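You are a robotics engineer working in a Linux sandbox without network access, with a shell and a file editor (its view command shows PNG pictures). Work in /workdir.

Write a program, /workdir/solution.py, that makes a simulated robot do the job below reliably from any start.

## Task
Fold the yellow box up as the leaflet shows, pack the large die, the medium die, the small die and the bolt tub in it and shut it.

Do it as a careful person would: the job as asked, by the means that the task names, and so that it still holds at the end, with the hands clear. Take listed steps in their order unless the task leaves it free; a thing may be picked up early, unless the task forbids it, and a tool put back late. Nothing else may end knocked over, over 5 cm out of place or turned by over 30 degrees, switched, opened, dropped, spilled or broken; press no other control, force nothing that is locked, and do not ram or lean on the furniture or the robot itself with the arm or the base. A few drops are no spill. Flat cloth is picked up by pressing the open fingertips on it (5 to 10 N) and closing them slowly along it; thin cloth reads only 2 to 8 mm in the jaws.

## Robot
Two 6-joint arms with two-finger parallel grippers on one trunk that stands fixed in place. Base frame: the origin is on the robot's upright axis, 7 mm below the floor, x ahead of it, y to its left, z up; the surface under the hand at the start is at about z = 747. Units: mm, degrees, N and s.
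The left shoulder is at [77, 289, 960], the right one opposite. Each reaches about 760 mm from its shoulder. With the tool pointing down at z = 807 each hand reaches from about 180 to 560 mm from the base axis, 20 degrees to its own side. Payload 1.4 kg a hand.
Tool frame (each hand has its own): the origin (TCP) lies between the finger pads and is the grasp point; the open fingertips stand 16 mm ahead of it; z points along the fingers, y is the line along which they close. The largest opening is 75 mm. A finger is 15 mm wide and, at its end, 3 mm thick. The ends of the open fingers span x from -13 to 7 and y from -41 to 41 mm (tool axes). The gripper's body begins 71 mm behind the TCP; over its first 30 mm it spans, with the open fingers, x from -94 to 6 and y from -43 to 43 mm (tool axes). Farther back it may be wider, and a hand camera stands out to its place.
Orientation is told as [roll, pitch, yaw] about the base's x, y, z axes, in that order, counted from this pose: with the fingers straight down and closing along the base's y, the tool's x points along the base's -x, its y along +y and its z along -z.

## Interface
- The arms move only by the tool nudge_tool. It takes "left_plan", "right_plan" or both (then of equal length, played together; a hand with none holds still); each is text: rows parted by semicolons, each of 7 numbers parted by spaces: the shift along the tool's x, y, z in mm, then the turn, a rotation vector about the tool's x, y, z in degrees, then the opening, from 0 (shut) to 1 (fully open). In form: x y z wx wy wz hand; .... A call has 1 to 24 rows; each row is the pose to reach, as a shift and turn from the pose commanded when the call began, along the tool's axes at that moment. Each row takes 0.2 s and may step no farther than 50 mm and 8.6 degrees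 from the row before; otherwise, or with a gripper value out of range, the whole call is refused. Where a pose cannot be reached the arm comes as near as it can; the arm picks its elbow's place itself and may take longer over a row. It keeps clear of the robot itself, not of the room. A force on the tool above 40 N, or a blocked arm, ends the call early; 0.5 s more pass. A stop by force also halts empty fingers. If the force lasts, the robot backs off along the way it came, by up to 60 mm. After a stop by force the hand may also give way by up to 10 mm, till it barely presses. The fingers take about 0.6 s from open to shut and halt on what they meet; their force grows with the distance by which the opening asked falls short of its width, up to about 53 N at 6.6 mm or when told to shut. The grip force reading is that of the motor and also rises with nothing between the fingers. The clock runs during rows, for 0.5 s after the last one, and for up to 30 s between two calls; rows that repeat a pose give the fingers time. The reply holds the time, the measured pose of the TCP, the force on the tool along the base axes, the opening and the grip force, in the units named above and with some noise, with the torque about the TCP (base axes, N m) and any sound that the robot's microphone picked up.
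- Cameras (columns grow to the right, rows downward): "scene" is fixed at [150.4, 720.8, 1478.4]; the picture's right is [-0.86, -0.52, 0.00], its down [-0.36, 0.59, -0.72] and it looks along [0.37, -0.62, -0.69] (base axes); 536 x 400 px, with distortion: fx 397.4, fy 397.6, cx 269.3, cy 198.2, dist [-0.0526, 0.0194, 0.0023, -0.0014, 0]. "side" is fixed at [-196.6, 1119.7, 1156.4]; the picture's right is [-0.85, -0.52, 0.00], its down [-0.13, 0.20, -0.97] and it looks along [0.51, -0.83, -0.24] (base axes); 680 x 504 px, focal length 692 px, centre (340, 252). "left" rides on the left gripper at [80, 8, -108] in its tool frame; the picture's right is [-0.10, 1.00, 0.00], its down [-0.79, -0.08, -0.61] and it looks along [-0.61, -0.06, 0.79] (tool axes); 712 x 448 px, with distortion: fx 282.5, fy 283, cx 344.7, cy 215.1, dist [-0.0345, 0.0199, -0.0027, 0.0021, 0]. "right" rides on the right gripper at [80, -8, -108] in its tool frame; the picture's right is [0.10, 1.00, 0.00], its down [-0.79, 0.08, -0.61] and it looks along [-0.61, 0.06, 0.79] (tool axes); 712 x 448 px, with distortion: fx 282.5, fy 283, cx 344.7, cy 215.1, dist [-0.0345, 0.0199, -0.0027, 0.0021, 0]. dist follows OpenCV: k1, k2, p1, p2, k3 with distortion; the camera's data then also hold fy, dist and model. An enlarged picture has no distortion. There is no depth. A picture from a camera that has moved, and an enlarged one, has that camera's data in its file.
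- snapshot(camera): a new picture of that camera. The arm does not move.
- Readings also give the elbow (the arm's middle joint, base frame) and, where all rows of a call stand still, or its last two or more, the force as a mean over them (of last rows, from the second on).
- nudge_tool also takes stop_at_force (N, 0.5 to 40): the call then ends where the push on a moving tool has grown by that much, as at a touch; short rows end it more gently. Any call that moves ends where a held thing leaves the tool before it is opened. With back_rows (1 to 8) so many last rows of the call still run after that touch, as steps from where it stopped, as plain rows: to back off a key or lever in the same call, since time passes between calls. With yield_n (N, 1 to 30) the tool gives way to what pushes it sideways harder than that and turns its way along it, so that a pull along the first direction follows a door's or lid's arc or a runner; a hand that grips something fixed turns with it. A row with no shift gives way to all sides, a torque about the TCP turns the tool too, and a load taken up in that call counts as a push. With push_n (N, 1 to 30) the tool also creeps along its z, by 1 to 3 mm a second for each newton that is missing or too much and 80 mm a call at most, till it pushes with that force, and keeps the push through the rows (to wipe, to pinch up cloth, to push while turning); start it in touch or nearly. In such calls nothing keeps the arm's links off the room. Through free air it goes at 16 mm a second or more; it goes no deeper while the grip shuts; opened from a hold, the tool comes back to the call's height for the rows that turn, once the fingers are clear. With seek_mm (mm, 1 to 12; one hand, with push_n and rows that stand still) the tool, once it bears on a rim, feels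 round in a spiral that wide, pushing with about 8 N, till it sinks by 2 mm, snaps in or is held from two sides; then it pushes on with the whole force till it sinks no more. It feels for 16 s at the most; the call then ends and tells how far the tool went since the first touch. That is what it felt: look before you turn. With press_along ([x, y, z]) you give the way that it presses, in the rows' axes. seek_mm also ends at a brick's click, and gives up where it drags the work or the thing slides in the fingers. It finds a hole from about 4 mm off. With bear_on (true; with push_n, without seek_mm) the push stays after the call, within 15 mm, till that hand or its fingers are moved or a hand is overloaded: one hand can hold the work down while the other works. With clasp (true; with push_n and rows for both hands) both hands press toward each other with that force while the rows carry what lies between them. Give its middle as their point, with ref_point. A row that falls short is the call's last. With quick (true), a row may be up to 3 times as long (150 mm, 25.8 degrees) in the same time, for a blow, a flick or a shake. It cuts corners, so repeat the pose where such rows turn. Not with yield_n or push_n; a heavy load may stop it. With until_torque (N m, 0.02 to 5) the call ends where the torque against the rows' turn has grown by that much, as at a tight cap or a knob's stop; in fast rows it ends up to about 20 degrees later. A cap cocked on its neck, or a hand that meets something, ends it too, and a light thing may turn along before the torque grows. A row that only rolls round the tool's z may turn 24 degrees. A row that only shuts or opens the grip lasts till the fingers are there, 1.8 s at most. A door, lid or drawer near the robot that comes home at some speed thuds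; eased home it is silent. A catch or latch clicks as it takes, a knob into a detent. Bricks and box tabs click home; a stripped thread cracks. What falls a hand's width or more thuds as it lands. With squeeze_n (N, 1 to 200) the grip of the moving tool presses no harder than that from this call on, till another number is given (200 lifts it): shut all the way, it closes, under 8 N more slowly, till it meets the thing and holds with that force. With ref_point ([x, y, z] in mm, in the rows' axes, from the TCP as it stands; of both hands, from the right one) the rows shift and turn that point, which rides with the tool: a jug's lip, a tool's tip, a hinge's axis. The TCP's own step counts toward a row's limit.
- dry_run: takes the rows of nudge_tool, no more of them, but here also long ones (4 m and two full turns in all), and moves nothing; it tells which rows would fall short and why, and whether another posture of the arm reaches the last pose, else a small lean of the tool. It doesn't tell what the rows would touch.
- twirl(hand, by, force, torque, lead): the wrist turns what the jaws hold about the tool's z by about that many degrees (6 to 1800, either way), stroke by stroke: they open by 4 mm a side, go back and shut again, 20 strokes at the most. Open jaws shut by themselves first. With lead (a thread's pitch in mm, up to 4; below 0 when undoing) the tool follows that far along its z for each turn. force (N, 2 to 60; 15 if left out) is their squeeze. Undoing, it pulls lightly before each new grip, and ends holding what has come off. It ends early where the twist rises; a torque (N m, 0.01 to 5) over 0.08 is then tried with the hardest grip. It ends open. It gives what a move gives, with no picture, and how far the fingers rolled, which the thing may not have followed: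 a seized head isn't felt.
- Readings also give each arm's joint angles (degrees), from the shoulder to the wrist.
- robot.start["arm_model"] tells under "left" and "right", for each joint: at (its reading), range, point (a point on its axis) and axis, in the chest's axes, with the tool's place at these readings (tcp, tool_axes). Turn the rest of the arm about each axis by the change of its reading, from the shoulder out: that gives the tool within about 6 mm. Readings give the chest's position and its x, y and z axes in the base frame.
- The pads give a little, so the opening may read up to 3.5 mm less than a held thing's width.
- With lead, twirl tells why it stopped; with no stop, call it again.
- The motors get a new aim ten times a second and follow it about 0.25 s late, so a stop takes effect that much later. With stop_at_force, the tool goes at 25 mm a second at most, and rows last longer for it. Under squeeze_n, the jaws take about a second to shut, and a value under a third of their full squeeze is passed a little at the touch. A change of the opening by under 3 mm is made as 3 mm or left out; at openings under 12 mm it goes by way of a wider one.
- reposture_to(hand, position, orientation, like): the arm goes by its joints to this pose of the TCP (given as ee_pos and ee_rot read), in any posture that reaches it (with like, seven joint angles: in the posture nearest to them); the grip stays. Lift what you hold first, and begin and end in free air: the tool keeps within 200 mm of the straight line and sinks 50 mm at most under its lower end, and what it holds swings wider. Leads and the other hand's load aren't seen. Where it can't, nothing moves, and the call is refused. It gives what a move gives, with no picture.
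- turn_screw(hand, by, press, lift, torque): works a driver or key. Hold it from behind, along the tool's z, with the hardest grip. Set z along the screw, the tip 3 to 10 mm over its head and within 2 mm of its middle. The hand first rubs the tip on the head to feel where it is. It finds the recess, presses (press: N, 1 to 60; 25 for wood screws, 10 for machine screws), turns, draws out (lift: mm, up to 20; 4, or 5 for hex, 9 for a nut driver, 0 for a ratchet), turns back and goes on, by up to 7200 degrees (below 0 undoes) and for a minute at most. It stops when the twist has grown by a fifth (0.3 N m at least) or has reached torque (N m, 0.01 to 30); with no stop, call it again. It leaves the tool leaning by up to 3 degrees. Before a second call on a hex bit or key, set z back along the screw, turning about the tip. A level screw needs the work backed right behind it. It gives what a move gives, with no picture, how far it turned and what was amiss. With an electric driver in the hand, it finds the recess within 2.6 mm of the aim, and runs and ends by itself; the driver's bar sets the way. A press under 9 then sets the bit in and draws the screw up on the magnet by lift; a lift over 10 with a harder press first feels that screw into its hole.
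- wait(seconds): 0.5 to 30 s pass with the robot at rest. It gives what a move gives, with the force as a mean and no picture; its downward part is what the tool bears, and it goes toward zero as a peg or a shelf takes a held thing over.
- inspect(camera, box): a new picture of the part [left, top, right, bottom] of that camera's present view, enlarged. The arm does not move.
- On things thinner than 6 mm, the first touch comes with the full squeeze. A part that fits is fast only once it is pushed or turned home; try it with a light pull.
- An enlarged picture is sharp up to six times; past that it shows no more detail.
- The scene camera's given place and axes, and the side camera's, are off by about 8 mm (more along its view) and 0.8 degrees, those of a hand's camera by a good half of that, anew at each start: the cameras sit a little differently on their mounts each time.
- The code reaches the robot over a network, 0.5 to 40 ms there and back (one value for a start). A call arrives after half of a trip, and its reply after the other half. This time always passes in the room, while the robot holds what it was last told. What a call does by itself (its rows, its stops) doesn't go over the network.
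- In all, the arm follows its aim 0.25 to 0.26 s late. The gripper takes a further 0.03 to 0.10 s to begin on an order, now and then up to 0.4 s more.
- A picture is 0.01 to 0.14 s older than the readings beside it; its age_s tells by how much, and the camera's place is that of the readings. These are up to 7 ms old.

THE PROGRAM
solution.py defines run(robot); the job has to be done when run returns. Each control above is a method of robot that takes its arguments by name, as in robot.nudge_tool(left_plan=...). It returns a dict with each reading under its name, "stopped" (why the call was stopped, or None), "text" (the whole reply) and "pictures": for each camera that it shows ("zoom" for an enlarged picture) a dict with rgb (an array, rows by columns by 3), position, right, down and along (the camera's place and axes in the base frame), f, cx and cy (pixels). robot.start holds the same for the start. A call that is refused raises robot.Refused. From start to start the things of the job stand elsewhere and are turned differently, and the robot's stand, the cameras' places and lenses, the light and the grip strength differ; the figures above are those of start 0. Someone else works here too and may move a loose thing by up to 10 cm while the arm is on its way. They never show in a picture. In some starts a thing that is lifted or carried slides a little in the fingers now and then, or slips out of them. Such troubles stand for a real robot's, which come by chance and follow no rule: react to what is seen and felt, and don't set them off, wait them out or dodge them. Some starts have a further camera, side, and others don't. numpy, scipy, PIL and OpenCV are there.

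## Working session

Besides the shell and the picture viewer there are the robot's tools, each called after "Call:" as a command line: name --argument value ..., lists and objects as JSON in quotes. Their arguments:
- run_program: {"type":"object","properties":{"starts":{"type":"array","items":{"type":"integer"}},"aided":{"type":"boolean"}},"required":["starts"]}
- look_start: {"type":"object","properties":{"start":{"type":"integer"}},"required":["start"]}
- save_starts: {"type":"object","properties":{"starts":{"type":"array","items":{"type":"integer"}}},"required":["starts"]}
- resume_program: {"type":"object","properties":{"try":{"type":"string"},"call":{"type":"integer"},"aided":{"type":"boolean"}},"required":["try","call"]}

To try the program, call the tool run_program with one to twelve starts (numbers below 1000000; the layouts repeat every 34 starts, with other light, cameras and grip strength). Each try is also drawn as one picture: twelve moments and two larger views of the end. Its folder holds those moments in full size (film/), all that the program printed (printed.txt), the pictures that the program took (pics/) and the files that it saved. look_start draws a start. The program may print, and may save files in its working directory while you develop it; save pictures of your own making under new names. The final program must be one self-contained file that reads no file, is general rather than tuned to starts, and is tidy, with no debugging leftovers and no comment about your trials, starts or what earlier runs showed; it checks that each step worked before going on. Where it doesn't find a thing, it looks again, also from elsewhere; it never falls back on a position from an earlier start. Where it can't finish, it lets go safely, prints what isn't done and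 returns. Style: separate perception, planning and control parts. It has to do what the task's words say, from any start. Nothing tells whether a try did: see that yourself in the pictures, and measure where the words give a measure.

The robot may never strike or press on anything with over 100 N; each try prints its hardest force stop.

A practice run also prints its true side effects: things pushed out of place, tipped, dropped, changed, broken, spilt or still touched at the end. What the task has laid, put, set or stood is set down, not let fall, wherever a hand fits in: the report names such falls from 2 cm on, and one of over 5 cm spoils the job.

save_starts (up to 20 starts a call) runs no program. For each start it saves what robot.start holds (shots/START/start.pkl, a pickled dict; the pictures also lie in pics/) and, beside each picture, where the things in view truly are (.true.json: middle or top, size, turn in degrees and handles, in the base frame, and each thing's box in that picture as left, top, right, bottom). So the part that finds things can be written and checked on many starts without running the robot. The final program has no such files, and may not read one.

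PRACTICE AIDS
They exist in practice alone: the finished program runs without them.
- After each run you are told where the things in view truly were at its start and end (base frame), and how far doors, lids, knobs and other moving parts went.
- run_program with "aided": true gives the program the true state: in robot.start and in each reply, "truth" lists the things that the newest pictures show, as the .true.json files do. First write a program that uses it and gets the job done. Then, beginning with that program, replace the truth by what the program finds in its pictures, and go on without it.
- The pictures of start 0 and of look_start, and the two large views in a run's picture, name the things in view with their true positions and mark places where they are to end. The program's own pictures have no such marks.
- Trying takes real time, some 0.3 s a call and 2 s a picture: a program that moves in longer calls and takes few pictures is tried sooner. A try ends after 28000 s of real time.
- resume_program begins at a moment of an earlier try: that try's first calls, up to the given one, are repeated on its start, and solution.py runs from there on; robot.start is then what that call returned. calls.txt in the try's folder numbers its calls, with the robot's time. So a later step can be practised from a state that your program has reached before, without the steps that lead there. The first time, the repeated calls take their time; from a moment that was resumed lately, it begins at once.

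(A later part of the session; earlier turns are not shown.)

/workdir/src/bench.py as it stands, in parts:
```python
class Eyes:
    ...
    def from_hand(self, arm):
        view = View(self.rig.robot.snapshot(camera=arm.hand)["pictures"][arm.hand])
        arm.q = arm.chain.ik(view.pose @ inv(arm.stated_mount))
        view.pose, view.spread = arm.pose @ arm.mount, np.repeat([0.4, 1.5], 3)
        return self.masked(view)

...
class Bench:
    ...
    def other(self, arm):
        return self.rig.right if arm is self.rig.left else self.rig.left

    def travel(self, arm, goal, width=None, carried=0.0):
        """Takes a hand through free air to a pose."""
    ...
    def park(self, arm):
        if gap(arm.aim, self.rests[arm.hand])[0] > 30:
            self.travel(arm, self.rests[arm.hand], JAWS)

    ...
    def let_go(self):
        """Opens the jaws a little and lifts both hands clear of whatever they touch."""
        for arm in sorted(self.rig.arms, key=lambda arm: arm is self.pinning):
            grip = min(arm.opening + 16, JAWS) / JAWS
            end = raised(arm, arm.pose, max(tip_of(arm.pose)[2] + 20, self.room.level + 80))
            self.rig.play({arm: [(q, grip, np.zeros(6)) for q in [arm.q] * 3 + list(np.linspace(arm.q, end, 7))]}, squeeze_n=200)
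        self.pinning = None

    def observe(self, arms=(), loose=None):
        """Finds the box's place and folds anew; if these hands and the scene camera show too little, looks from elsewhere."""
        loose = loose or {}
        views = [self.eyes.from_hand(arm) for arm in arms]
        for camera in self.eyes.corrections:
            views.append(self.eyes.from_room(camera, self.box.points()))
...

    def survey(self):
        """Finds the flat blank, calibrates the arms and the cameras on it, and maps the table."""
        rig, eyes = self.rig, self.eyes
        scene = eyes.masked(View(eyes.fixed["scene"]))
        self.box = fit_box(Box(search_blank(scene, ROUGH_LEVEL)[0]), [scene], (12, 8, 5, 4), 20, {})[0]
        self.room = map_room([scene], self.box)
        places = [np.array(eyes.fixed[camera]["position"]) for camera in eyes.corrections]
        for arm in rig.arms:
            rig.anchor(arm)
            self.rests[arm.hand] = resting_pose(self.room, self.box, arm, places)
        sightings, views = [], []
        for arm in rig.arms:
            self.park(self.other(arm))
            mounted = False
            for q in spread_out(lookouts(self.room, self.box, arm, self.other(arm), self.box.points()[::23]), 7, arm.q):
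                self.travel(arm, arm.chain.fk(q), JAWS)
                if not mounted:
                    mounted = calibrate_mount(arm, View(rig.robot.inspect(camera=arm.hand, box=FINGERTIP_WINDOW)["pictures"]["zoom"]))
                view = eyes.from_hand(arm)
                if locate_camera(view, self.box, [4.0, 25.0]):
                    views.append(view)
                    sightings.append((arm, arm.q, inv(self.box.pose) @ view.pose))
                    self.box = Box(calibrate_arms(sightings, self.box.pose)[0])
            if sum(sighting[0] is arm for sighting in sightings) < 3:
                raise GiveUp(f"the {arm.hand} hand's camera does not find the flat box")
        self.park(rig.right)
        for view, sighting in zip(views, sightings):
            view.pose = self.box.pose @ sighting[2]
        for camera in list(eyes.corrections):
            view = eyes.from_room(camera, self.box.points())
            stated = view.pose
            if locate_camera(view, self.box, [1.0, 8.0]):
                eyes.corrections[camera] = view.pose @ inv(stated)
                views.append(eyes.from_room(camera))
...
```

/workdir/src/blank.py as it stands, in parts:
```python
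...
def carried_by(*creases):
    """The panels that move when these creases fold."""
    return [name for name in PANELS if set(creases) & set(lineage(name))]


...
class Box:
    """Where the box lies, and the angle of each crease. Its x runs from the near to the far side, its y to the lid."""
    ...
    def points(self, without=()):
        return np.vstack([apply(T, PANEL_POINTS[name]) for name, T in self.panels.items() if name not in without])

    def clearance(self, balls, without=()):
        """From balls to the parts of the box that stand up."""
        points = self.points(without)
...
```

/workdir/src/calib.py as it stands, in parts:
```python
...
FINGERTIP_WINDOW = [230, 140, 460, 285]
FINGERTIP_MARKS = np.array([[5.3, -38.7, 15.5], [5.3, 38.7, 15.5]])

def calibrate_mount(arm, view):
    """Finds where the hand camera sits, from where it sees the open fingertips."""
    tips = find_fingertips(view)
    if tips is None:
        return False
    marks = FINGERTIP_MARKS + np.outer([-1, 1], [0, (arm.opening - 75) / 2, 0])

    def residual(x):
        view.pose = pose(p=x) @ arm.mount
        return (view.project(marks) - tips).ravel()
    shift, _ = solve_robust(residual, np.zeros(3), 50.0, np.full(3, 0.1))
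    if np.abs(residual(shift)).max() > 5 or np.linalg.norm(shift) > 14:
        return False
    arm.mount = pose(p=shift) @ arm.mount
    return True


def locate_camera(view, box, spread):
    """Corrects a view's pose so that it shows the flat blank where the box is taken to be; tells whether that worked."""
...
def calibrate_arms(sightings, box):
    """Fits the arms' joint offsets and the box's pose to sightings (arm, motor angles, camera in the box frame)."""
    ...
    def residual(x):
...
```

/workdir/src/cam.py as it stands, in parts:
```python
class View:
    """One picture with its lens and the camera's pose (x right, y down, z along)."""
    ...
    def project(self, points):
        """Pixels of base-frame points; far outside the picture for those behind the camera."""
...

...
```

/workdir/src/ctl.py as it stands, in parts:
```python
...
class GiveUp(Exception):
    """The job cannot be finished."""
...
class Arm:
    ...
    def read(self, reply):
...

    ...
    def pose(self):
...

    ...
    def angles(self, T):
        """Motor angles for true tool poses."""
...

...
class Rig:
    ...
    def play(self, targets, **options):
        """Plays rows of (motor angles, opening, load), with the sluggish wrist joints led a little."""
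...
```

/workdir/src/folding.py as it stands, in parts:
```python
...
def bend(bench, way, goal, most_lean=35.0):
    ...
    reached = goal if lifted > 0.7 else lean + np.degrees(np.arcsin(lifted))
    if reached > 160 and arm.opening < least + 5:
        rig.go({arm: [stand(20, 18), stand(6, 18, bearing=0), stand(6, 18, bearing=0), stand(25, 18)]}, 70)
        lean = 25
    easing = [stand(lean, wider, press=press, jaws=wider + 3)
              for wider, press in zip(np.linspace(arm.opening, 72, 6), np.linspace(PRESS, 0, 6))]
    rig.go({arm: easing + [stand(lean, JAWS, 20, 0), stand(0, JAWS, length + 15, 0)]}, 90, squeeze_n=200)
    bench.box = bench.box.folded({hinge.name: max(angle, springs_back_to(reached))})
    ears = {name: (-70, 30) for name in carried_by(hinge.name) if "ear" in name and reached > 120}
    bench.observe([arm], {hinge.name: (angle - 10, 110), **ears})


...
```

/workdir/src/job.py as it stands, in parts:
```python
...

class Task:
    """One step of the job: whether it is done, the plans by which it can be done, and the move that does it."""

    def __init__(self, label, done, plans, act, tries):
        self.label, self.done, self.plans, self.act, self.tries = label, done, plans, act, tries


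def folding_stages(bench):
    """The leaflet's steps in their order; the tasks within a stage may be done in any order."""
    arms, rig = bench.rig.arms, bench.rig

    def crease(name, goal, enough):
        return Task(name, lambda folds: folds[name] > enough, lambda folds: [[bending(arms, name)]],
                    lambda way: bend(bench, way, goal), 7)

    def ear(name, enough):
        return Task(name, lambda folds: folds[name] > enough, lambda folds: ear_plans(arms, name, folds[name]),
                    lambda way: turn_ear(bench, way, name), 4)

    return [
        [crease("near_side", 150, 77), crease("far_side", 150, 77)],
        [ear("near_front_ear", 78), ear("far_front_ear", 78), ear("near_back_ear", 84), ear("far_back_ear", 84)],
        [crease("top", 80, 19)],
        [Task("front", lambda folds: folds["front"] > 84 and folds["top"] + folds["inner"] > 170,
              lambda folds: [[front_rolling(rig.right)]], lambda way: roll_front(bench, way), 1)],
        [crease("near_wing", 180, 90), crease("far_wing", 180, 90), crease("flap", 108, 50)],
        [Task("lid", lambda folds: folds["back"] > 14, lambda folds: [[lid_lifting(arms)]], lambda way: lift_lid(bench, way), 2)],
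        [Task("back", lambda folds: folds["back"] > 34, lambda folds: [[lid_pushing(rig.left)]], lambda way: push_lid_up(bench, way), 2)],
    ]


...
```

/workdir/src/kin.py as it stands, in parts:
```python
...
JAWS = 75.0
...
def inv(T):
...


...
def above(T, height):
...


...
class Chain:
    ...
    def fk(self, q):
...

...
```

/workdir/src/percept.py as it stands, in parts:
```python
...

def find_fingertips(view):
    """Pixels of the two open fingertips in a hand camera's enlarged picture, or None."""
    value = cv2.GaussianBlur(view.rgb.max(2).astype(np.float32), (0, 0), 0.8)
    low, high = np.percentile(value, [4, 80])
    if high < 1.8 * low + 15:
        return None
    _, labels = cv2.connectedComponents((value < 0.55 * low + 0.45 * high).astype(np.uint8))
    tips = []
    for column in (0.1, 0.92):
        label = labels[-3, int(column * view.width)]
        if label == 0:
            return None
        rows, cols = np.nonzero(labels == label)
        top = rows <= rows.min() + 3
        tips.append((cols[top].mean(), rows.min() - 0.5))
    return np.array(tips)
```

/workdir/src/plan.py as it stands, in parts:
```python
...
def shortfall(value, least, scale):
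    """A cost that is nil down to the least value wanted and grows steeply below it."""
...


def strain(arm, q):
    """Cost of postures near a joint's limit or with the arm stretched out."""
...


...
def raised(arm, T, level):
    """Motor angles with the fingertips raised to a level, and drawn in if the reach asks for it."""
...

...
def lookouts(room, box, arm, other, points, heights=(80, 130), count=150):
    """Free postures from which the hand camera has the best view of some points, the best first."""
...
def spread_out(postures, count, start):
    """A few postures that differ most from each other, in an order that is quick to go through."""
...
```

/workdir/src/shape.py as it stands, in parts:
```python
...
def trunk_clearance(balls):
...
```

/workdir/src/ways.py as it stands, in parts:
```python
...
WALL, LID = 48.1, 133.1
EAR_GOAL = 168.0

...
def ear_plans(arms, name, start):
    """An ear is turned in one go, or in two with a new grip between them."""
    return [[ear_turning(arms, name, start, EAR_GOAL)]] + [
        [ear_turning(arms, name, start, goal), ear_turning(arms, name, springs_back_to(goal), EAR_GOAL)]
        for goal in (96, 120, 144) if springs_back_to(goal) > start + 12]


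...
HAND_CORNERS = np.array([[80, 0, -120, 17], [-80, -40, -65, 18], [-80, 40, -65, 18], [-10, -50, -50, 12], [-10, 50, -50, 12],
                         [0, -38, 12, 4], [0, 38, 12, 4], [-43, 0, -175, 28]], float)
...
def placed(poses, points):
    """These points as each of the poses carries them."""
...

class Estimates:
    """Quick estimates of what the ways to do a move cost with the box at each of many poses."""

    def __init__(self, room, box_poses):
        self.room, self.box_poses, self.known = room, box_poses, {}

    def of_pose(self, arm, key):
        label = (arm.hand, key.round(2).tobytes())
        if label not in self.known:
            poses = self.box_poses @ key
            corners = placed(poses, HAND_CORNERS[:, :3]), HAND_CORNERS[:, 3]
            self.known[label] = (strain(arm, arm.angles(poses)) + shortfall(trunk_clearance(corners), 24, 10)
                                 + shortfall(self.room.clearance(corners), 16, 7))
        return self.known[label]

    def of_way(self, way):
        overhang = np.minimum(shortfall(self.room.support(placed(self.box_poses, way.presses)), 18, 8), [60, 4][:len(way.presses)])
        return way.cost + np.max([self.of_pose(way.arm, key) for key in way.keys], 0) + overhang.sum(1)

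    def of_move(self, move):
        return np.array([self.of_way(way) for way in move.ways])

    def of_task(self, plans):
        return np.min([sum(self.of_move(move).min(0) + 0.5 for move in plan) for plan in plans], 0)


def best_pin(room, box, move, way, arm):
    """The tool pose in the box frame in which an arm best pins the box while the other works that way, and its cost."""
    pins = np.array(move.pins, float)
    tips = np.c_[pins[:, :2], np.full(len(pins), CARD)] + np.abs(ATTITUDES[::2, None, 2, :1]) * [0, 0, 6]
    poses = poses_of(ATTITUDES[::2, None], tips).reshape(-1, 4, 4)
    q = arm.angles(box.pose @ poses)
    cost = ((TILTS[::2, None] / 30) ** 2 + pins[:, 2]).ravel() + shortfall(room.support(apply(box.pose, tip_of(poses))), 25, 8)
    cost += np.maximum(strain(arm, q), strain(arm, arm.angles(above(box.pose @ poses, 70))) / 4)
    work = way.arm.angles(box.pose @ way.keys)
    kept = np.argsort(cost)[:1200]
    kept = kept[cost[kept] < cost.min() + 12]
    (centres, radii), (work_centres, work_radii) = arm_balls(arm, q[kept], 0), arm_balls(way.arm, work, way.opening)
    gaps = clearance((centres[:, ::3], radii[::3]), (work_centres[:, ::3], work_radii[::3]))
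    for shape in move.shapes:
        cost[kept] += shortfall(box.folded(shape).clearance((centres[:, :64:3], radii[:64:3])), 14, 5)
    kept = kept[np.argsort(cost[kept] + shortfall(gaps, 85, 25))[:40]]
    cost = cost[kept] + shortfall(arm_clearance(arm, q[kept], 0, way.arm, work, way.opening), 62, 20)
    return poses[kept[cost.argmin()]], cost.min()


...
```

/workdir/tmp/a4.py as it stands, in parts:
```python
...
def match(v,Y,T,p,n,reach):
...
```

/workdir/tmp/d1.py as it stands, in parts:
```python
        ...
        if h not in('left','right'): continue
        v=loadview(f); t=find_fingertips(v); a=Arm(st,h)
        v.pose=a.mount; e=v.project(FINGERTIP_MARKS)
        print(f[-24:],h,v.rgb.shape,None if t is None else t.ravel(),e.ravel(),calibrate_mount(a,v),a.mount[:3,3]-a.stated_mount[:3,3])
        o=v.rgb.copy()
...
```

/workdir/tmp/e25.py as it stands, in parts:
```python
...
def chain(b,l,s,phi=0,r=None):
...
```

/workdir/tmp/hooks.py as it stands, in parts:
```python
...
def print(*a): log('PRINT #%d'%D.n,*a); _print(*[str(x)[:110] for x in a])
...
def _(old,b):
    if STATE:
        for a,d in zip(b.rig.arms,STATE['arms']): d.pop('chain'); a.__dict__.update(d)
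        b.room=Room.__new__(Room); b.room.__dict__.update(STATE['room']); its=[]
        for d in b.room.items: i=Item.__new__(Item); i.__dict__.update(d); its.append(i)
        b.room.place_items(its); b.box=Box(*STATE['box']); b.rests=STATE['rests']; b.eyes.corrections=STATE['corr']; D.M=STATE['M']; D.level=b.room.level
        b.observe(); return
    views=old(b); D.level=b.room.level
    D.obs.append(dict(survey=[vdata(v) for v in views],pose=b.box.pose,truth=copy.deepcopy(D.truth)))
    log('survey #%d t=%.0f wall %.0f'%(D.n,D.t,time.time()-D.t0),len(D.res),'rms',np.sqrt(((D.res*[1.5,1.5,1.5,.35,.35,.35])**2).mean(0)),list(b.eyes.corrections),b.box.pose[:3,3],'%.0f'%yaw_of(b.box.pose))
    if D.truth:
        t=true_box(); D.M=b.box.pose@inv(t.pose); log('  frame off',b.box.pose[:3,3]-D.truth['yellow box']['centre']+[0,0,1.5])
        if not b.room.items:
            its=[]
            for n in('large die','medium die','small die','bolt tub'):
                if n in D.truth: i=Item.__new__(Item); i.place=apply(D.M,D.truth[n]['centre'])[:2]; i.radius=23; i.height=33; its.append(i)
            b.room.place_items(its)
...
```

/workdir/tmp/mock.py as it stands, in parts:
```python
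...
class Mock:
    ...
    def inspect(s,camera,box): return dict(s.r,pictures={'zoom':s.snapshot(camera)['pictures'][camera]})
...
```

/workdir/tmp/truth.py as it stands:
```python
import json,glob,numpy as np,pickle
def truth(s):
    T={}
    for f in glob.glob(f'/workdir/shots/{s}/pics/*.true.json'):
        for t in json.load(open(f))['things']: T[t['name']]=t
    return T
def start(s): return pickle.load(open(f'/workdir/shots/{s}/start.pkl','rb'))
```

View /workdir/tmp/m.png

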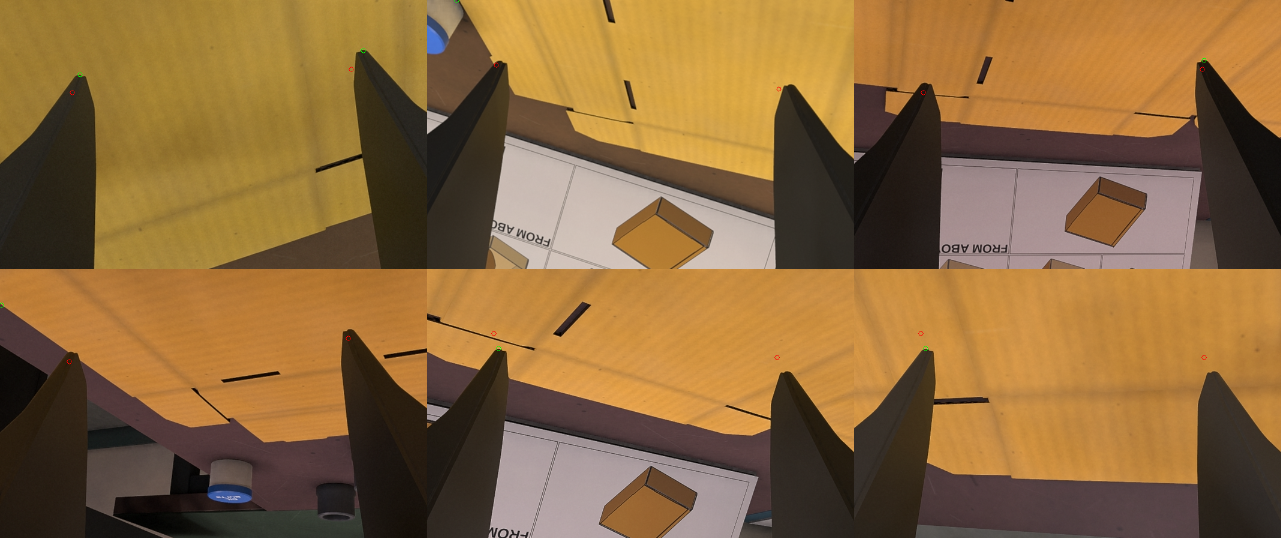

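```bash
cd /workdir && python3 - <<'E'
import re
s=open('src/percept.py').read()
i=s.index('def find_fingertips')
s=s[:i]+'''def find_fingertip(view, near):
    """The pixel of a dark fingertip that points up in an enlarged picture; None unless it stands before a bright ground."""
    left, top = np.maximum(np.rint(near).astype(int) - [80, 55], 0)
    value = view.smooth[top:top + 130, left:left + 160].max(2)
    low, high = np.percentile(value, [2, 70])
    dark = cv2.morphologyEx((value < 0.55 * low + 0.45 * high).astype(np.uint8), cv2.MORPH_OPEN, np.ones((5, 5), np.uint8))
    labels = cv2.connectedComponents(dark)[1]
    if high < 1.6 * low + 15 or not labels[-1].any():
        return None
    rows, cols = np.nonzero(labels == np.bincount(labels[-1])[1:].argmax() + 1)
    if rows.min() < 3 or not 20 < (rows == rows.min() + 25).sum() < 50:
        return None
    return np.array([left + cols[rows <= rows.min() + 3].mean(), top + rows.min() - 0.5])
'''
open('src/percept.py','w').write(s)
s=open('src/calib.py').read()
old=s[s.index('    tips = find_fingertips(view)'):s.index('    def residual(x):\n        view.pose')]
new='''    marks = FINGERTIP_MARKS + np.outer([-1, 1], [0, (arm.opening - JAWS) / 2, 0])
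    view.pose = arm.mount
    tips = [find_fingertip(view, pixel) for pixel in view.project(marks)]
    if any(tip is None for tip in tips):
        return False

'''
s=s.replace(old,new); open('src/calib.py','w').write(s)
s=open('tmp/d1.py').read()
s=s.replace("t=find_fingertips(v); ","").replace("        print(f[-24:]","        t=[find_fingertip(v,p) for p in e]; t=np.array([x for x in t if x is not None])\n        print(f[-24:]")
open('tmp/d1.py','w').write(s)
E
python3 tmp/d1.py | cut -c1-150 | sed 's/(449, 712, 3)//'
```

```text
tart21/pics/006_zoom.png left  [133.  125.5 605.2  83.5] [119.7 153.5 585.4 115.1] True [-4.5 -3.1 -1.4]
tart21/pics/028_zoom.png right  [120.9 101.5] [114.6 108.  586.4 148.4] False [0. 0. 0.]
tart21/pics/032_zoom.png right  [604.5 140.5] [114.6 108.  586.4 148.4] False [0. 0. 0.]
tart21/pics/035_zoom.png right  [120.8 101.5 604.7 140.5] [114.6 108.  586.4 148.4] True [-3.  -1.7  2.4]
tart21/pics/039_zoom.png right  [604.7 140.5] [114.6 108.  586.4 148.4] False [0. 0. 0.]
tart21/pics/042_zoom.png right  [120.9 101.5 604.7 140.5] [114.6 108.  586.4 148.4] True [-2.9 -1.7  2.4]
tart21/pics/046_zoom.png right  [120.8 101.5 604.5 140.5] [114.6 108.  586.4 148.4] True [-2.9 -1.7  2.4]
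tart21/pics/049_zoom.png right  [120.8 101.5 604.7 140.5] [114.6 108.  586.4 148.4] True [-3.  -1.7  2.4]
tart26/pics/006_zoom.png left  [582.8 100.5] [114.5 153.8 580.  114.7] False [0. 0. 0.]
tart26/pics/010_zoom.png left  [] [114.5 153.8 580.  114.7] False [0. 0. 0.]
tart26/pics/013_zoom.png left  [118.9 137.5 582.9 100.5] [114.5 153.8 580.  114.7] True [-1.6 -0.8 -2. ]
tart26/pics/017_zoom.png left  [582.8 100.5] [114.5 153.8 580.  114.7] False [0. 0. 0.]
tart26/pics/021_zoom.png left  [582.9 100.5] [114.5 153.8 580.  114.7] False [0. 0. 0.]
tart26/pics/025_zoom.png left  [118.9 137.5 583.1 100.5] [114.5 153.8 580.  114.7] True [-1.7 -0.8 -2. ]
tart26/pics/029_zoom.png left  [582.8 100.5] [114.5 153.8 580.  114.7] False [0. 0. 0.]
tart26/pics/034_zoom.png right  [119.4 132.5 598.7 170.5] [110.6 106.9 583.1 147.3] True [ 1.8 -2.2  4.2]
tart26/pics/037_zoom.png right  [598.7 170.5] [110.6 106.9 583.1 147.3] False [0. 0. 0.]
tart26/pics/041_zoom.png right  [120.9 128.5 598.7 170.5] [110.6 106.9 583.1 147.3] True [ 1.7 -2.3  3.7]
tart26/pics/044_zoom.png right  [598.7 170.5] [110.6 106.9 583.1 147.3] False [0. 0. 0.]
tart26/pics/048_zoom.png right  [119.4 132.5 599.8 170.5] [110.6 106.9 583.1 147.3] True [ 1.6 -2.3  4.5]
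tart26/pics/051_zoom.png right  [119.4 132.5 598.6 170.5] [110.6 106.9 583.1 147.3] True [ 1.8 -2.2  4.1]
tart26/pics/055_zoom.png right  [119.4 132.5 598.7 170.5] [110.6 106.9 583.1 147.3] True [ 1.8 -2.2  4.2]
```

```bash
cd /workdir && python3 - <<'E'
import pickle
d=pickle.load(open('runs/099_start21/dev.pkl','rb'))
for n,k,r in d['calls'][-4:]: print(n,k,r['t'],r['right_ee_pos'],r['right_ee_rot'],r['stopped'],[v for kk,v in r.items() if 'reach' in kk])
E
tail -3 runs/099_start21/calls.txt | cut -c1-700; grep -v '^mount' runs/099_start26/dev.txt | tail -22 | cut -c1-150
```

```text
294 nudge_tool 536.0 [393.1, -398.8, 947.3] [0.7, -4.0, -2.0] None []
295 nudge_tool 542.0 [244.1, 9.4, 822.2] [-30.9, -7.3, 99.7] None ["row 24 (row 24: the arm would meet the robot's body; short by 7.0 mm and 1.0 degrees)"]
296 nudge_tool 544.7 [244.6, 9.3, 821.7] [-31.0, -7.2, 99.6] None []
297 nudge_tool 546.0 [244.6, 9.9, 821.9] [-31.1, -7.3, 99.6] None ["row 1 (row 1: the arm would meet the robot's body; short by 9.0 mm and 2.0 degrees)"]
295 542.0 s nudge_tool
296 544.7 s nudge_tool
297 546.0 s nudge_tool
#185 t=315/324 far_side l (40, -1, 0) 
  see#198 (398,167,5) fs=78 ffe=-0 fbe=-1 agree 0.96/801
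#198 t=338/351 far_back_ear l (1, 0, 168.0) pin [ -55. -152.] tilt 0
  see#205 (398,167,5)  agree 0.96/544
  see#218 (398,167,5) fbe=83 agree 0.97/719
#219 t=384/417 far_side l (40, -1, 0) 
  see#232 (393,167,5) fs=79 ffe=-0 fbe=-25 agree 0.88/791 moved 5/0 TRUE fbe=82 SEEN fbe=-25
#232 t=411/446 far_back_ear l (1, 0, 168.0) pin [ -55. -152.] tilt 0
  see#240 (393,167,5)  agree 0.96/553
  see#250 (390,168,6) fbe=82 agree 0.97/724
#251 t=451/498 far_side l (0, 1, 0) 
  see#265 (383,168,6) fs=79 ffe=-0 fbe=3 agree 0.93/815 moved 7/0 TRUE fbe=84 SEEN fbe=3
#265 t=481/530 far_back_ear l (1, 0, 168.0) pin [ -55. -152.] tilt 0
  see#272 (383,168,6)  agree 0.96/554
  see#284 (382,168,6) fbe=89 agree 0.96/712
#285 t=523/590 near_back_ear l (-1, 0, 168.0) pin [   0. -152.] tilt 10
  see#291 (382,168,6)  agree 0.96/596
  see#301 (382,168,6) nbe=87 agree 0.95/619
#302 t=560/644 near_side l (0, -1, 0) 
  see#313 (382,168,6) ns=-56 nfe=-52 nbe=-35 agree 0.77/644 TRUE ns=78 nfe=-0 nbe=87 SEEN ns=-56 nfe=-52 nbe=-35
PRINT #313 Not done: the far_side does not fold
END #313 t=586 wall 671
```

```bash
cd /workdir && cat > tmp/ed.py <<'E'
def ed(f,*pairs):
    p=f if '/' in f else f'/workdir/src/{f}.py'; s=open(p).read()
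    for a,b in zip(pairs[::2],pairs[1::2]):
        if isinstance(a,tuple):
            i=s.index(a[0]); j=s.index(a[1],i) if a[1] else len(s); s=s[:i]+b+s[j:]
        else:
            assert s.count(a)==1,(f,a,s.count(a)); s=s.replace(a,b)
    open(p,'w').write(s)
E
python3 - <<'E'
exec(open('tmp/ed.py').read())
ed('kin','import re\n','import re\nfrom contextlib import suppress\n')
ed('calib',('def calibrate_mount','    def residual(x):\n        view.pose'),'''def calibrate_mount(arm, views):
    """Finds where the hand camera sits, from where its enlarged views show the open fingertips; tells whether that worked."""
    marks, view = FINGERTIP_MARKS + np.outer([-1, 1], [0, (arm.opening - JAWS) / 2, 0]), views[-1]
    view.pose = arm.mount
    found = [[tip for each in views if (tip := find_fingertip(each, pixel)) is not None] for pixel in view.project(marks)]
    if min(map(len, found)) < min(3, 8 - len(views)) or not all(found):
        return False
    tips = [np.median(pixels, 0) for pixels in found]

''')
ed('bench','''            mounted = False
''','''            mounted, close_ups = False, []
''','''                    mounted = calibrate_mount(arm, View(rig.robot.inspect(camera=arm.hand, box=FINGERTIP_WINDOW)["pictures"]["zoom"]))
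''','''                    close_ups.append(View(rig.robot.inspect(camera=arm.hand, box=FINGERTIP_WINDOW)["pictures"]["zoom"]))
                    mounted = calibrate_mount(arm, close_ups)
''',('            grip = min(arm.opening + 16','        self.pinning = None\n\n    def observe'),'''            grip = min(arm.opening + 16, JAWS) / JAWS
            with suppress(Hindered):
                self.rig.play({arm: [(arm.q, grip, np.zeros(6))] * 3}, squeeze_n=200)
            for away in (0, 30, 60):
                with suppress(Hindered):
                    start = pose(p=(away, arm.side * away, 25 + away)) @ arm.pose
                    rows = np.linspace(arm.q, raised(arm, start, self.room.level + 80), 3 if away else 6)[1:]
                    self.rig.play({arm: [(q, grip, np.zeros(6)) for q in rows]})
                    break
''')
ed('folding','''    ears = {name: (-70, 30) for name in carried_by(hinge.name) if "ear" in name and reached > 120}
    bench.observe([arm], {hinge.name: (angle - 10, 110), **ears})''','''    bench.observe([arm], {hinge.name: (angle - 10, 110)})''')
ed('ways','EAR_GOAL = 168.0','EAR_GOAL = 174.0',
'''    cost += np.maximum(strain(arm, q), strain(arm, arm.angles(above(box.pose @ poses, 70))) / 4)
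''','''    hovers = box.pose @ poses @ pose(p=(0, 0, -60))
    cost += np.maximum(rough_cost(room, arm, box.pose @ poses), rough_cost(room, arm, hovers))
''',
'''            poses = self.box_poses @ key
            corners = placed(poses, HAND_CORNERS[:, :3]), HAND_CORNERS[:, 3]
            self.known[label] = (strain(arm, arm.angles(poses)) + shortfall(trunk_clearance(corners), 24, 10)
                                 + shortfall(self.room.clearance(corners), 16, 7))
''','''            self.known[label] = rough_cost(self.room, arm, self.box_poses @ key)
''','class Estimates:','''def rough_cost(room, arm, poses):
    """Cost of tool poses, with only the hand's corners checked for room."""
    corners = placed(poses, HAND_CORNERS[:, :3]), HAND_CORNERS[:, 3]
    return strain(arm, arm.angles(poses)) + shortfall(trunk_clearance(corners), 24, 10) + shortfall(room.clearance(corners), 16, 7)


class Estimates:''',"for goal in (96, 120, 144)","for goal in (102, 126, 150)")
ed('job',('class Task:','def folding_stages'),'''class Task:
    """One step of the job: the least angles that it has to leave, the plans by which it can be done, and the move that does it."""

    def __init__(self, label, least, plans, act, tries):
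        self.label, self.least, self.plans, self.act, self.tries, self.leeway = label, least, plans, act, tries, 0

    def done(self, folds):
        """A crease that has been folded far enough, or as far as it will go, may sag a little."""
        lack = max(angle - folds[name] for name, angle in self.least.items())
        if lack < 0 or not self.tries:
            self.leeway = 9
        return lack < self.leeway


''',"lambda folds: folds[name] > enough, lambda folds: [[bending","{name: enough}, lambda folds: [[bending",
"lambda folds: folds[name] > enough, lambda folds: ear_plans","{name: enough}, lambda folds: ear_plans",
'150, 77), crease("far_side", 150, 77)','160, 77), crease("far_side", 160, 77)',
'''lambda folds: folds["front"] > 84 and folds["top"] + folds["inner"] > 170,''','''{"front": 84, "inner": 80},''',
'lambda folds: folds["back"] > 14','{"back": 14}','lambda folds: folds["back"] > 34','{"back": 34}')
E
python3 tmp/mk.py && python3 tmp/mock.py 21 12 | cut -c1-160
```

```text
1884 lines
   pressed#272 tip [-37.3 -86.5 -31.3] dev [-37.3 -21.  -82.8] op 0.0
#277 t=432/13 far_wing l (200, -1, 0) 
#291 t=458/14 far_wing l (200, -1, 0) 
#304 t=483/14 flap l (0, 1, 0) 
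#316 t=504/14 flap l (0, 1, 0) 
#327 t=522/14 near_wing l (216, -1, 0) 
#339 t=545/15 near_wing l (216, -1, 0) 
#351 t=568/15 lid l (0, 1, -12) pin [-45. -35.] tilt 0
   lifted#369 tip [ -2.2 152.8 178.8] dev [-2.2  0.8 -4.9] op 0.0
#374 t=601/15 back l (0, 1, 0) pin [-45. -10.] tilt 20
   pushed#386 tip [  6.1  17.1 139.7] dev [ 6.1 -5.  -6.8] op 0.0
END #391 t=626 wall 16
```

```bash
cd /workdir && python3 - <<'E'
exec(open('tmp/ed.py').read())
ed('calib',"min(map(len, found)) < min(3, 8 - len(views)) or not all(found)","not all(found)")
ed('bench',('        sightings, views = [], []','        self.park(rig.right)'),'''        sightings, views = [], []
        for arm in rig.arms:
            views += self.look_round(arm, sightings)
''','    def survey(self):','''    def look_round(self, arm, sightings):
        """Calibrates an arm and its camera by looking at the flat blank from many sides; gives the views."""
        self.park(self.other(arm))
        postures = lookouts(self.room, self.box, arm, self.other(arm), self.box.points()[::23])
        views, close_ups = [], []
        for choice in (postures, postures[1::3], postures[2::3]):
            for q in spread_out(choice, 7, arm.q):
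                self.travel(arm, arm.chain.fk(q), JAWS)
                close_ups.append(View(self.rig.robot.inspect(camera=arm.hand, box=FINGERTIP_WINDOW)["pictures"]["zoom"]))
                view = self.eyes.from_hand(arm)
                if locate_camera(view, self.box, [4.0, 25.0]):
                    views.append(view)
                    sightings.append((arm, arm.q, inv(self.box.pose) @ view.pose))
                    self.box = Box(calibrate_arms(sightings, self.box.pose)[0])
            if len(views) >= 5 and calibrate_mount(arm, close_ups):
                self.box = Box(calibrate_arms(sightings, self.box.pose)[0])
                return views
        raise GiveUp(f"the {arm.hand} hand's camera does not find the flat box")

    def survey(self):''')
E
python3 tmp/mk.py
```

```text
1890 lines
```

Call:
run_program --starts '[21,26,10]' --aided true

```text
start 21: the program ran to its end; ended at 646 s after 379 calls; force stops 0; side effects: none; picture: runs/100_start21/film.png
truly, at the start (base frame, mm): yellow box middle [431.0, 101.0, 747.0], turned 10.0 degrees; large die middle [468.0, -178.0, 762.0], turned -132.0 degrees; yellow box inside top [431.0, 102.0, 748.0], turned 10.0 degrees; medium die middle [274.0, -77.0, 760.0], turned 166.0 degrees; small die middle [359.0, -219.0, 759.0], turned 170.0 degrees; bolt tub middle [445.0, -95.0, 761.0], turned 6.0 degrees; yellow box left side middle [322.0, 82.0, 747.0], turned to 0.0 degrees (shut 90.0, open 0.0); yellow box left back ear middle [306.0, 176.0, 747.0], turned to 0.0 degrees (shut 90.0, open 0.0); yellow box left front ear middle [339.0, -14.0, 747.0], turned to -0.0 degrees (shut 90.0, open 0.0); yellow box back wall middle [415.0, 195.0, 747.0], turned to -0.0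 degrees (shut 90.0, open 0.0); yellow box front wall middle [448.0, 6.0, 747.0], turned to -0.0 degrees (shut 90.0, open 0.0); yellow box wall top middle [452.0, -21.0, 747.0], turned to -0.0 degrees (shut 90.0, open 0.0); yellow box left lid wing middle [300.0, 270.0, 747.0], turned to 0.0 degrees (shut 90.0, open 0.0); yellow box inner wall middle [457.0, -47.0, 747.0], turned to 0.0 degrees (shut 90.0, open 0.0); yellow box lid middle [399.0, 284.0, 747.0], turned to -0.0 degrees (shut 90.0, open 0.0); yellow box right side middle [540.0, 120.0, 747.0], turned to 0.0 degrees (shut 90.0, open 0.0)
truly, at the end (base frame, mm): yellow box middle [368.0, 139.0, 747.0], turned -20.0 degrees; large die middle [468.0, -178.0, 762.0], turned -132.0 degrees; yellow box inside top [369.0, 141.0, 748.0], turned -20.0 degrees; medium die middle [274.0, -77.0, 760.0], turned 166.0 degrees; small die middle [359.0, -219.0, 759.0], turned 170.0 degrees; bolt tub middle [445.0, -95.0, 761.0], turned 6.0 degrees; yellow box right front ear middle [402.0, 40.0, 776.0], turned to 63.9 degrees (shut 90.0, open 0.0); yellow box front wall middle [335.0, 49.0, 747.0], turned to 0.2 degrees (shut 90.0, open 0.0); yellow box right lid wing middle [527.0, 283.0, 747.0], turned to 0.1 degrees (shut 90.0, open 0.0); yellow box right side middle [454.0, 108.0, 771.0], turned to 77.5 degrees (shut 90.0, open 0.0); yellow box lid middle [432.0, 314.0, 747.0], turned to 0.0 degrees (shut 90.0, open 0.0); yellow box wall top middle [326.0, 23.0, 747.0], turned to 1.0 degrees (shut 90.0, open 0.0); yellow box lid flap middle [461.0, 395.0, 747.0], turned to 0.1 degrees (shut 90.0, open 0.0); yellow box inner wall middle [317.0, -2.0, 748.0], turned to 0.3 degrees (shut 90.0, open 0.0); yellow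 box left front ear middle [285.0, 97.0, 777.0], turned to 90.7 degrees (shut 90.0, open 0.0); yellow box right back ear middle [453.0, 181.0, 776.0], turned to 90.0 degrees (shut 90.0, open 0.0)
truly, parts that move: yellow box left side turns from 90 (shut) to 0 (open) degrees: 0 at the start, 0 to 134.8 on the way, 77 at the end; yellow box left back ear turns from 90 (shut) to 0 (open) degrees: 0 at the start, -1.2 to 164.8 on the way, 90.3 at the end; yellow box left front ear turns from 90 (shut) to 0 (open) degrees: -0 at the start, -1.2 to 164.3 on the way, 90.7 at the end; yellow box back wall turns from 90 (shut) to 0 (open) degrees: -0 at the start, -5.1 to 1.7 on the way, -0 at the end; yellow box front wall turns from 90 (shut) to 0 (open) degrees: -0 at the start, -1.5 to 1.3 on the way, 0.2 at the end; yellow box wall top turns from 90 (shut) to 0 (open) degrees: -0 at the start, -0.3 to 1.2 on the way, 1 at the end; yellow box left lid wing turns from 90 (shut) to 0 (open) degrees: 0 at the start, 0 to 0 on the way, 0 at the end; yellow box inner wall turns from 90 (shut) to 0 (open) degrees: 0 at the start, 0 to 0.8 on the way, 0.3 at the end
Trying again: right hand misses [438. -17. 788.] by 17 at [ 37.  79.  24.  85.  79. -33.]
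Trying again: right hand misses [434. -17. 787.] by 59 at [ 36.  83.  24.  86.  76. -32.]
Not done: the far_front_ear does not fold

start 26: the program ran to its end; ended at 521 s after 289 calls; force stops 0; side effects: none; picture: runs/100_start26/film.png
truly, at the start (base frame, mm): yellow box middle [409.0, 171.0, 751.0], turned 5.0 degrees; large die middle [427.0, -46.0, 766.0], turned 68.0 degrees; yellow box inside top [409.0, 173.0, 752.0], turned 5.0 degrees; medium die middle [373.0, -154.0, 764.0], turned 149.0 degrees; small die middle [546.0, -152.0, 763.0], turned -156.0 degrees; bolt tub middle [293.0, -68.0, 765.0], turned -179.0 degrees; yellow box left front ear middle [306.0, 65.0, 751.0], turned to -0.0 degrees (shut 90.0, open 0.0); yellow box left side middle [298.0, 162.0, 751.0], turned to 0.0 degrees (shut 90.0, open 0.0); yellow box inner wall middle [421.0, 22.0, 751.0], turned to 0.0 degrees (shut 90.0, open 0.0); yellow box front wall middle [417.0, 76.0, 751.0], turned to -0.0 degrees (shut 90.0, open 0.0); yellow box wall top middle [419.0, 48.0, 751.0], turned to -0.0 degrees (shut 90.0, open 0.0); yellow box left back ear middle [291.0, 257.0, 751.0], turned to 0.0 degrees (shut 90.0, open 0.0); yellow box back wall middle [401.0, 267.0, 751.0], turned to -0.0 degrees (shut 90.0, open 0.0); yellow box right front ear middle [527.0, 83.0, 751.0], turned to -0.0 degrees (shut 90.0, open 0.0); yellow box left lid wing middle [293.0, 352.0, 751.0], turned to 0.0 degrees (shut 90.0, open 0.0); yellow box right side middle [519.0, 180.0, 751.0], turned to 0.0 degrees (shut 90.0, open 0.0)
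truly, at the end (base frame, mm): yellow box middle [387.0, 173.0, 751.0], turned 5.0 degrees; large die middle [427.0, -46.0, 766.0], turned 68.0 degrees; yellow box inside top [387.0, 175.0, 752.0], turned 5.0 degrees; medium die middle [373.0, -154.0, 764.0], turned 149.0 degrees; small die middle [546.0, -152.0, 763.0], turned -156.0 degrees; bolt tub middle [293.0, -68.0, 765.0], turned -179.0 degrees; yellow box right side middle [491.0, 183.0, 766.0], turned to 40.2 degrees (shut 90.0, open 0.0); yellow box right back ear middle [468.0, 250.0, 787.0], turned to 87.8 degrees (shut 90.0, open 0.0); yellow box right front ear middle [500.0, 86.0, 766.0], turned to -0.8 degrees (shut 90.0, open 0.0); yellow box front wall middle [395.0, 78.0, 751.0], turned to 0.1 degrees (shut 90.0, open 0.0); yellow box back wall middle [378.0, 269.0, 751.0], turned to -0.0 degrees (shut 90.0, open 0.0); yellow box wall top middle [398.0, 51.0, 751.0], turned to -0.2 degrees (shut 90.0, open 0.0); yellow box left back ear middle [316.0, 235.0, 780.0], turned to 90.2 degrees (shut 90.0, open 0.0); yellow box inner wall middle [400.0, 24.0, 751.0], turned to 0.2 degrees (shut 90.0, open 0.0); yellow box left side middle [295.0, 165.0, 774.0], turned to 77.2 degrees (shut 90.0, open 0.0); yellow box right lid wing middle [470.0, 371.0, 751.0], turned to 0.0 degrees (shut 90.0, open 0.0)
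truly, parts that move: yellow box left front ear turns from 90 (shut) to 0 (open) degrees: -0 at the start, -6.1 to -0 on the way, -1.1 at the end; yellow box left side turns from 90 (shut) to 0 (open) degrees: 0 at the start, 0 to 137.6 on the way, 77.2 at the end; yellow box inner wall turns from 90 (shut) to 0 (open) degrees: 0 at the start, 0 to 1.7 on the way, 0.2 at the end; yellow box front wall turns from 90 (shut) to 0 (open) degrees: -0 at the start, -3.6 to 0.3 on the way, 0.1 at the end; yellow box wall top turns from 90 (shut) to 0 (open) degrees: -0 at the start, -0.3 to 1 on the way, -0.2 at the end; yellow box left back ear turns from 90 (shut) to 0 (open) degrees: 0 at the start, -6.1 to 164.2 on the way, 90.2 at the end; yellow box back wall turns from 90 (shut) to 0 (open) degrees: -0 at the start, -0.7 to 1 on the way, -0 at the end; yellow box right front ear turns from 90 (shut) to 0 (open) degrees: -0 at the start, -5.1 to -0 on the way, -0.8 at the end
Trying again: left hand misses [496.  67. 793.] by 54 at [20. 84. 24. 86. 85. 94.]
Not done: the far_side does not fold

start 10: the program ran to its end; ended at 635 s after 382 calls; force stops 0; side effects: none; picture: runs/100_start10/film.png
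truly, at the start (base frame, mm): yellow box middle [433.0, 79.0, 733.0], turned 8.0 degrees; large die middle [606.0, -165.0, 748.0], turned -45.0 degrees; yellow box inside top [433.0, 81.0, 734.0], turned 8.0 degrees; medium die middle [403.0, -212.0, 746.0], turned 47.0 degrees; small die middle [490.0, -215.0, 745.0], turned 85.0 degrees; bolt tub middle [366.0, -135.0, 747.0], turned 47.0 degrees; yellow box left side middle [324.0, 64.0, 733.0], turned to 0.0 degrees (shut 90.0, open 0.0); yellow box left front ear middle [337.0, -32.0, 733.0], turned to -0.0 degrees (shut 90.0, open 0.0); yellow box left back ear middle [311.0, 159.0, 733.0], turned to 0.0 degrees (shut 90.0, open 0.0); yellow box front wall middle [446.0, -15.0, 733.0], turned to -0.0 degrees (shut 90.0, open 0.0); yellow box wall top middle [450.0, -43.0, 733.0], turned to -0.0 degrees (shut 90.0, open 0.0); yellow box back wall middle [420.0, 174.0, 733.0], turned to -0.0 degrees (shut 90.0, open 0.0); yellow box inner wall middle [454.0, -69.0, 733.0], turned to 0.0 degrees (shut 90.0, open 0.0); yellow box left lid wing middle [309.0, 253.0, 733.0], turned to 0.0 degrees (shut 90.0, open 0.0); yellow box lid middle [408.0, 264.0, 733.0], turned to -0.0 degrees (shut 90.0, open 0.0); yellow box right side middle [543.0, 94.0, 733.0], turned to 0.0 degrees (shut 90.0, open 0.0)
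truly, at the end (base frame, mm): yellow box middle [391.0, 140.0, 733.0], turned 0.0 degrees; large die middle [606.0, -165.0, 748.0], turned -45.0 degrees; yellow box inside top [391.0, 142.0, 734.0], turned 0.0 degrees; medium die middle [403.0, -212.0, 746.0], turned 47.0 degrees; small die middle [490.0, -215.0, 745.0], turned 85.0 degrees; bolt tub middle [366.0, -135.0, 747.0], turned 47.0 degrees; yellow box right front ear middle [483.0, 43.0, 756.0], turned to -0.2 degrees (shut 90.0, open 0.0); yellow box left front ear middle [328.0, 71.0, 763.0], turned to 88.8 degrees (shut 90.0, open 0.0); yellow box inner wall middle [392.0, -10.0, 733.0], turned to 0.2 degrees (shut 90.0, open 0.0); yellow box wall top middle [392.0, 17.0, 733.0], turned to -0.1 degrees (shut 90.0, open 0.0); yellow box front wall middle [391.0, 44.0, 733.0], turned to -0.2 degrees (shut 90.0, open 0.0); yellow box right side middle [482.0, 141.0, 756.0], turned to 78.5 degrees (shut 90.0, open 0.0); yellow box left side middle [299.0, 140.0, 756.0], turned to 76.4 degrees (shut 90.0, open 0.0); yellow box right back ear middle [456.0, 208.0, 762.0], turned to 92.4 degrees (shut 90.0, open 0.0); yellow box left back ear middle [325.0, 208.0, 762.0], turned to 90.5 degrees (shut 90.0, open 0.0); yellow box back wall middle [391.0, 236.0, 733.0], turned to 0.0 degrees (shut 90.0, open 0.0)
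truly, parts that move: yellow box left side turns from 90 (shut) to 0 (open) degrees: 0 at the start, 0 to 135 on the way, 76.4 at the end; yellow box left front ear turns from 90 (shut) to 0 (open) degrees: -0 at the start, -1.3 to 164 on the way, 88.8 at the end; yellow box left back ear turns from 90 (shut) to 0 (open) degrees: 0 at the start, -1.4 to 165.2 on the way, 90.5 at the end; yellow box front wall turns from 90 (shut) to 0 (open) degrees: -0 at the start, -7.9 to 0.3 on the way, -0.2 at the end; yellow box wall top turns from 90 (shut) to 0 (open) degrees: -0 at the start, -0.3 to 3 on the way, -0.1 at the end; yellow box back wall turns from 90 (shut) to 0 (open) degrees: -0 at the start, -0.8 to 1.5 on the way, 0 at the end; yellow box inner wall turns from 90 (shut) to 0 (open) degrees: 0 at the start, 0 to 4.3 on the way, 0.2 at the end; yellow box left lid wing turns from 90 (shut) to 0 (open) degrees: 0 at the start, 0 to 0 on the way, 0 at the end
Trying again: left hand misses [480.  25. 773.] by 59 at [25. 87. 24. 86. 83. 93.]
Trying again: left hand misses [475.  25. 774.] by 61 at [26. 86. 24. 86. 85. 94.]
Trying again: left hand misses [474.  24. 774.] by 61 at [26. 86. 24. 86. 85. 93.]
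Trying again: left hand misses [474.  23. 774.] by 61 at [26. 86. 24. 86. 85. 94.]
Not done: the far_front_ear does not fold
```

```bash
cd /workdir && cat > tmp/lg.py <<'E'
"""lg.py RUN [fromcall]: compact log"""
import sys,glob,re
for d in sorted(glob.glob(f'/workdir/runs/{sys.argv[1]}*')):
    out=[]; last=None; n0=int(sys.argv[2]) if len(sys.argv)>2 else 0; on=not n0
    for l in open(d+'/dev.txt').read().splitlines():
        m=re.match(r'#(\d+) t=(\S+) (\w+) (\w)(.*)',l)
        if m and int(m[1])>=n0: on=True
        if not on or l.startswith('mount') or 'frame off' in l: continue
        if m:
            if m[3] in('carry','drag'): out.append(f'\n#{m[1]} {m[3]} {m[4]}{m[5]}'); last=None
            elif m[3]!=last: out.append(f'\n#{m[1]} {m[3]} {m[4]}:'); last=m[3]
            continue
        m=re.match(r'\s+see#(\d+) \(.*?\) (.*?) ?agree (\S+)/(\d+)(.*)',l)
        if m:
            s=','.join(x.split('=')[1] for x in m[2].split()); e=m[5]
            if float(m[3])<.7: e=f' ag{m[3]}'+e
            t=re.search(r' TRUE (.*?) SEEN (.*?)( POSE.*| tilt.*|$)',e)
            if t:
                p=[(a,b.split('=')[1]) for a,b in zip(t[1].split(),t[2].split())]; p=[f'{a}(seen {b})' for a,b in p if abs(float(a.split('=')[1])-float(b))>6]
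                e=e.replace(t[0],''.join(' '+x for x in p)+t[3])
            if s or e: out.append(' '+s+(f' [#{m[1]}{e}]' if e else ''))
        else: out.append('\n'+l[:170]); last=None
    print('==',d.split('/')[-1],''.join(out))
E
python3 tmp/lg.py 100
```

```text
== 100_start10 
survey #51 t=67 wall 69 13 rms [1.  0.8 0.8 0.2 0.1 0.2] ['scene', 'side'] [422.   74.5 729.6] 7
#51 near_side l: 18 29 37 69
   [108]  stopped in row 21 (left hand): the held thing left the tool; the comma 78
#113 far_side l: -0 2 19 29 37 70 78
#207 near_front_ear r: 89
#225 near_back_ear l: 90
#244 far_back_ear l: 81 93 [#286 moved 6/2]
#287 carry l to (385,140,0)  [#299 moved 4/0]
#299 far_front_ear l:
PRINT #313 Trying again: left hand misses [480.  25. 773.] by 59 at [25. 87. 24. 86. 83. 93.]
#319 far_front_ear l:
PRINT #334 Trying again: left hand misses [475.  25. 774.] by 61 at [26. 86. 24. 86. 85. 94.]
#340 far_front_ear l:
PRINT #355 Trying again: left hand misses [474.  24. 774.] by 61 at [26. 86. 24. 86. 85. 93.]
#361 far_front_ear l:
PRINT #376 Trying again: left hand misses [474.  23. 774.] by 61 at [26. 86. 24. 86. 85. 94.]
PRINT #382 Not done: the far_front_ear does not fold
END #382 t=635 wall 743
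== 100_start21 
survey #53 t=70 wall 74 14 rms [1.3 1.  1.6 0.2 0.2 0.2] ['scene', 'side'] [417.5  99.  743.5] 10
#53 near_side l: 18 30 67
   [96]  stopped in row 21 (left hand): the held thing left the tool; the comma 76
#101 near_side l:
   [109]  stopped in row 20 (left hand): the held thing left the tool; the comma
   [110]  stopped in row 2 (left hand): the held thing left the tool; the comman 80
#115 far_side l: 18 28 37 70
   [175]  stopped in row 21 (left hand): the held thing left the tool; the comma 80
#181 far_back_ear l: 83 92
#228 near_front_ear r: 98 [#246 nfe=91(seen 98)]
#247 near_back_ear l: 91
#266 carry l to (385,120,-20)
#276 far_front_ear r:
PRINT #288 Trying again: right hand misses [438. -17. 788.] by 17 at [ 37.  79.  24.  85.  79. -33.]  [#294 moved 4/1]
#294 far_front_ear r:
PRINT #304 Trying again: right hand misses [434. -17. 787.] by 59 at [ 36.  83.  24.  86.  76. -32.]
#310 far_side l: 79 [#324 moved 6/0]
#324 far_front_ear r: -3
#345 far_side l: 79 [#359 moved 25/0]
#359 far_front_ear r: 64
PRINT #379 Not done: the far_front_ear does not fold
END #379 t=646 wall 803
== 100_start26 
survey #52 t=77 wall 77 14 rms [0.9 0.7 1.3 0.2 0.3 0.2] ['scene', 'side'] [401.2 166.8 748.8] 4
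#52 far_side l: 11 22 [#80 moved 5/0]
#80 near_side l: 17 29 60 74
   [139]  stopped in row 20 (left hand): the held thing left the tool; the comma 77
#144 far_side l: 30
   [164]  stopped in row 24 (left hand): the held thing left the tool; the comma
   [165]  stopped in row 1 (left hand): the held thing left the tool; the comman 60
#171 far_side l:
   [179]  stopped in row 2 (left hand): the held thing left the tool; the comman 77
#185 far_back_ear l: 84 85
#225 near_back_ear l: 91
#246 far_front_ear l:
PRINT #260 Trying again: left hand misses [496.  67. 793.] by 54 at [20. 84. 24. 86. 85. 94.]  [#266 fs=24(seen 75)]
#266 far_side l: 40 40 [#289 moved 8/1]
PRINT #289 Not done: the far_side does not fold
END #289 t=521 wall 624
```

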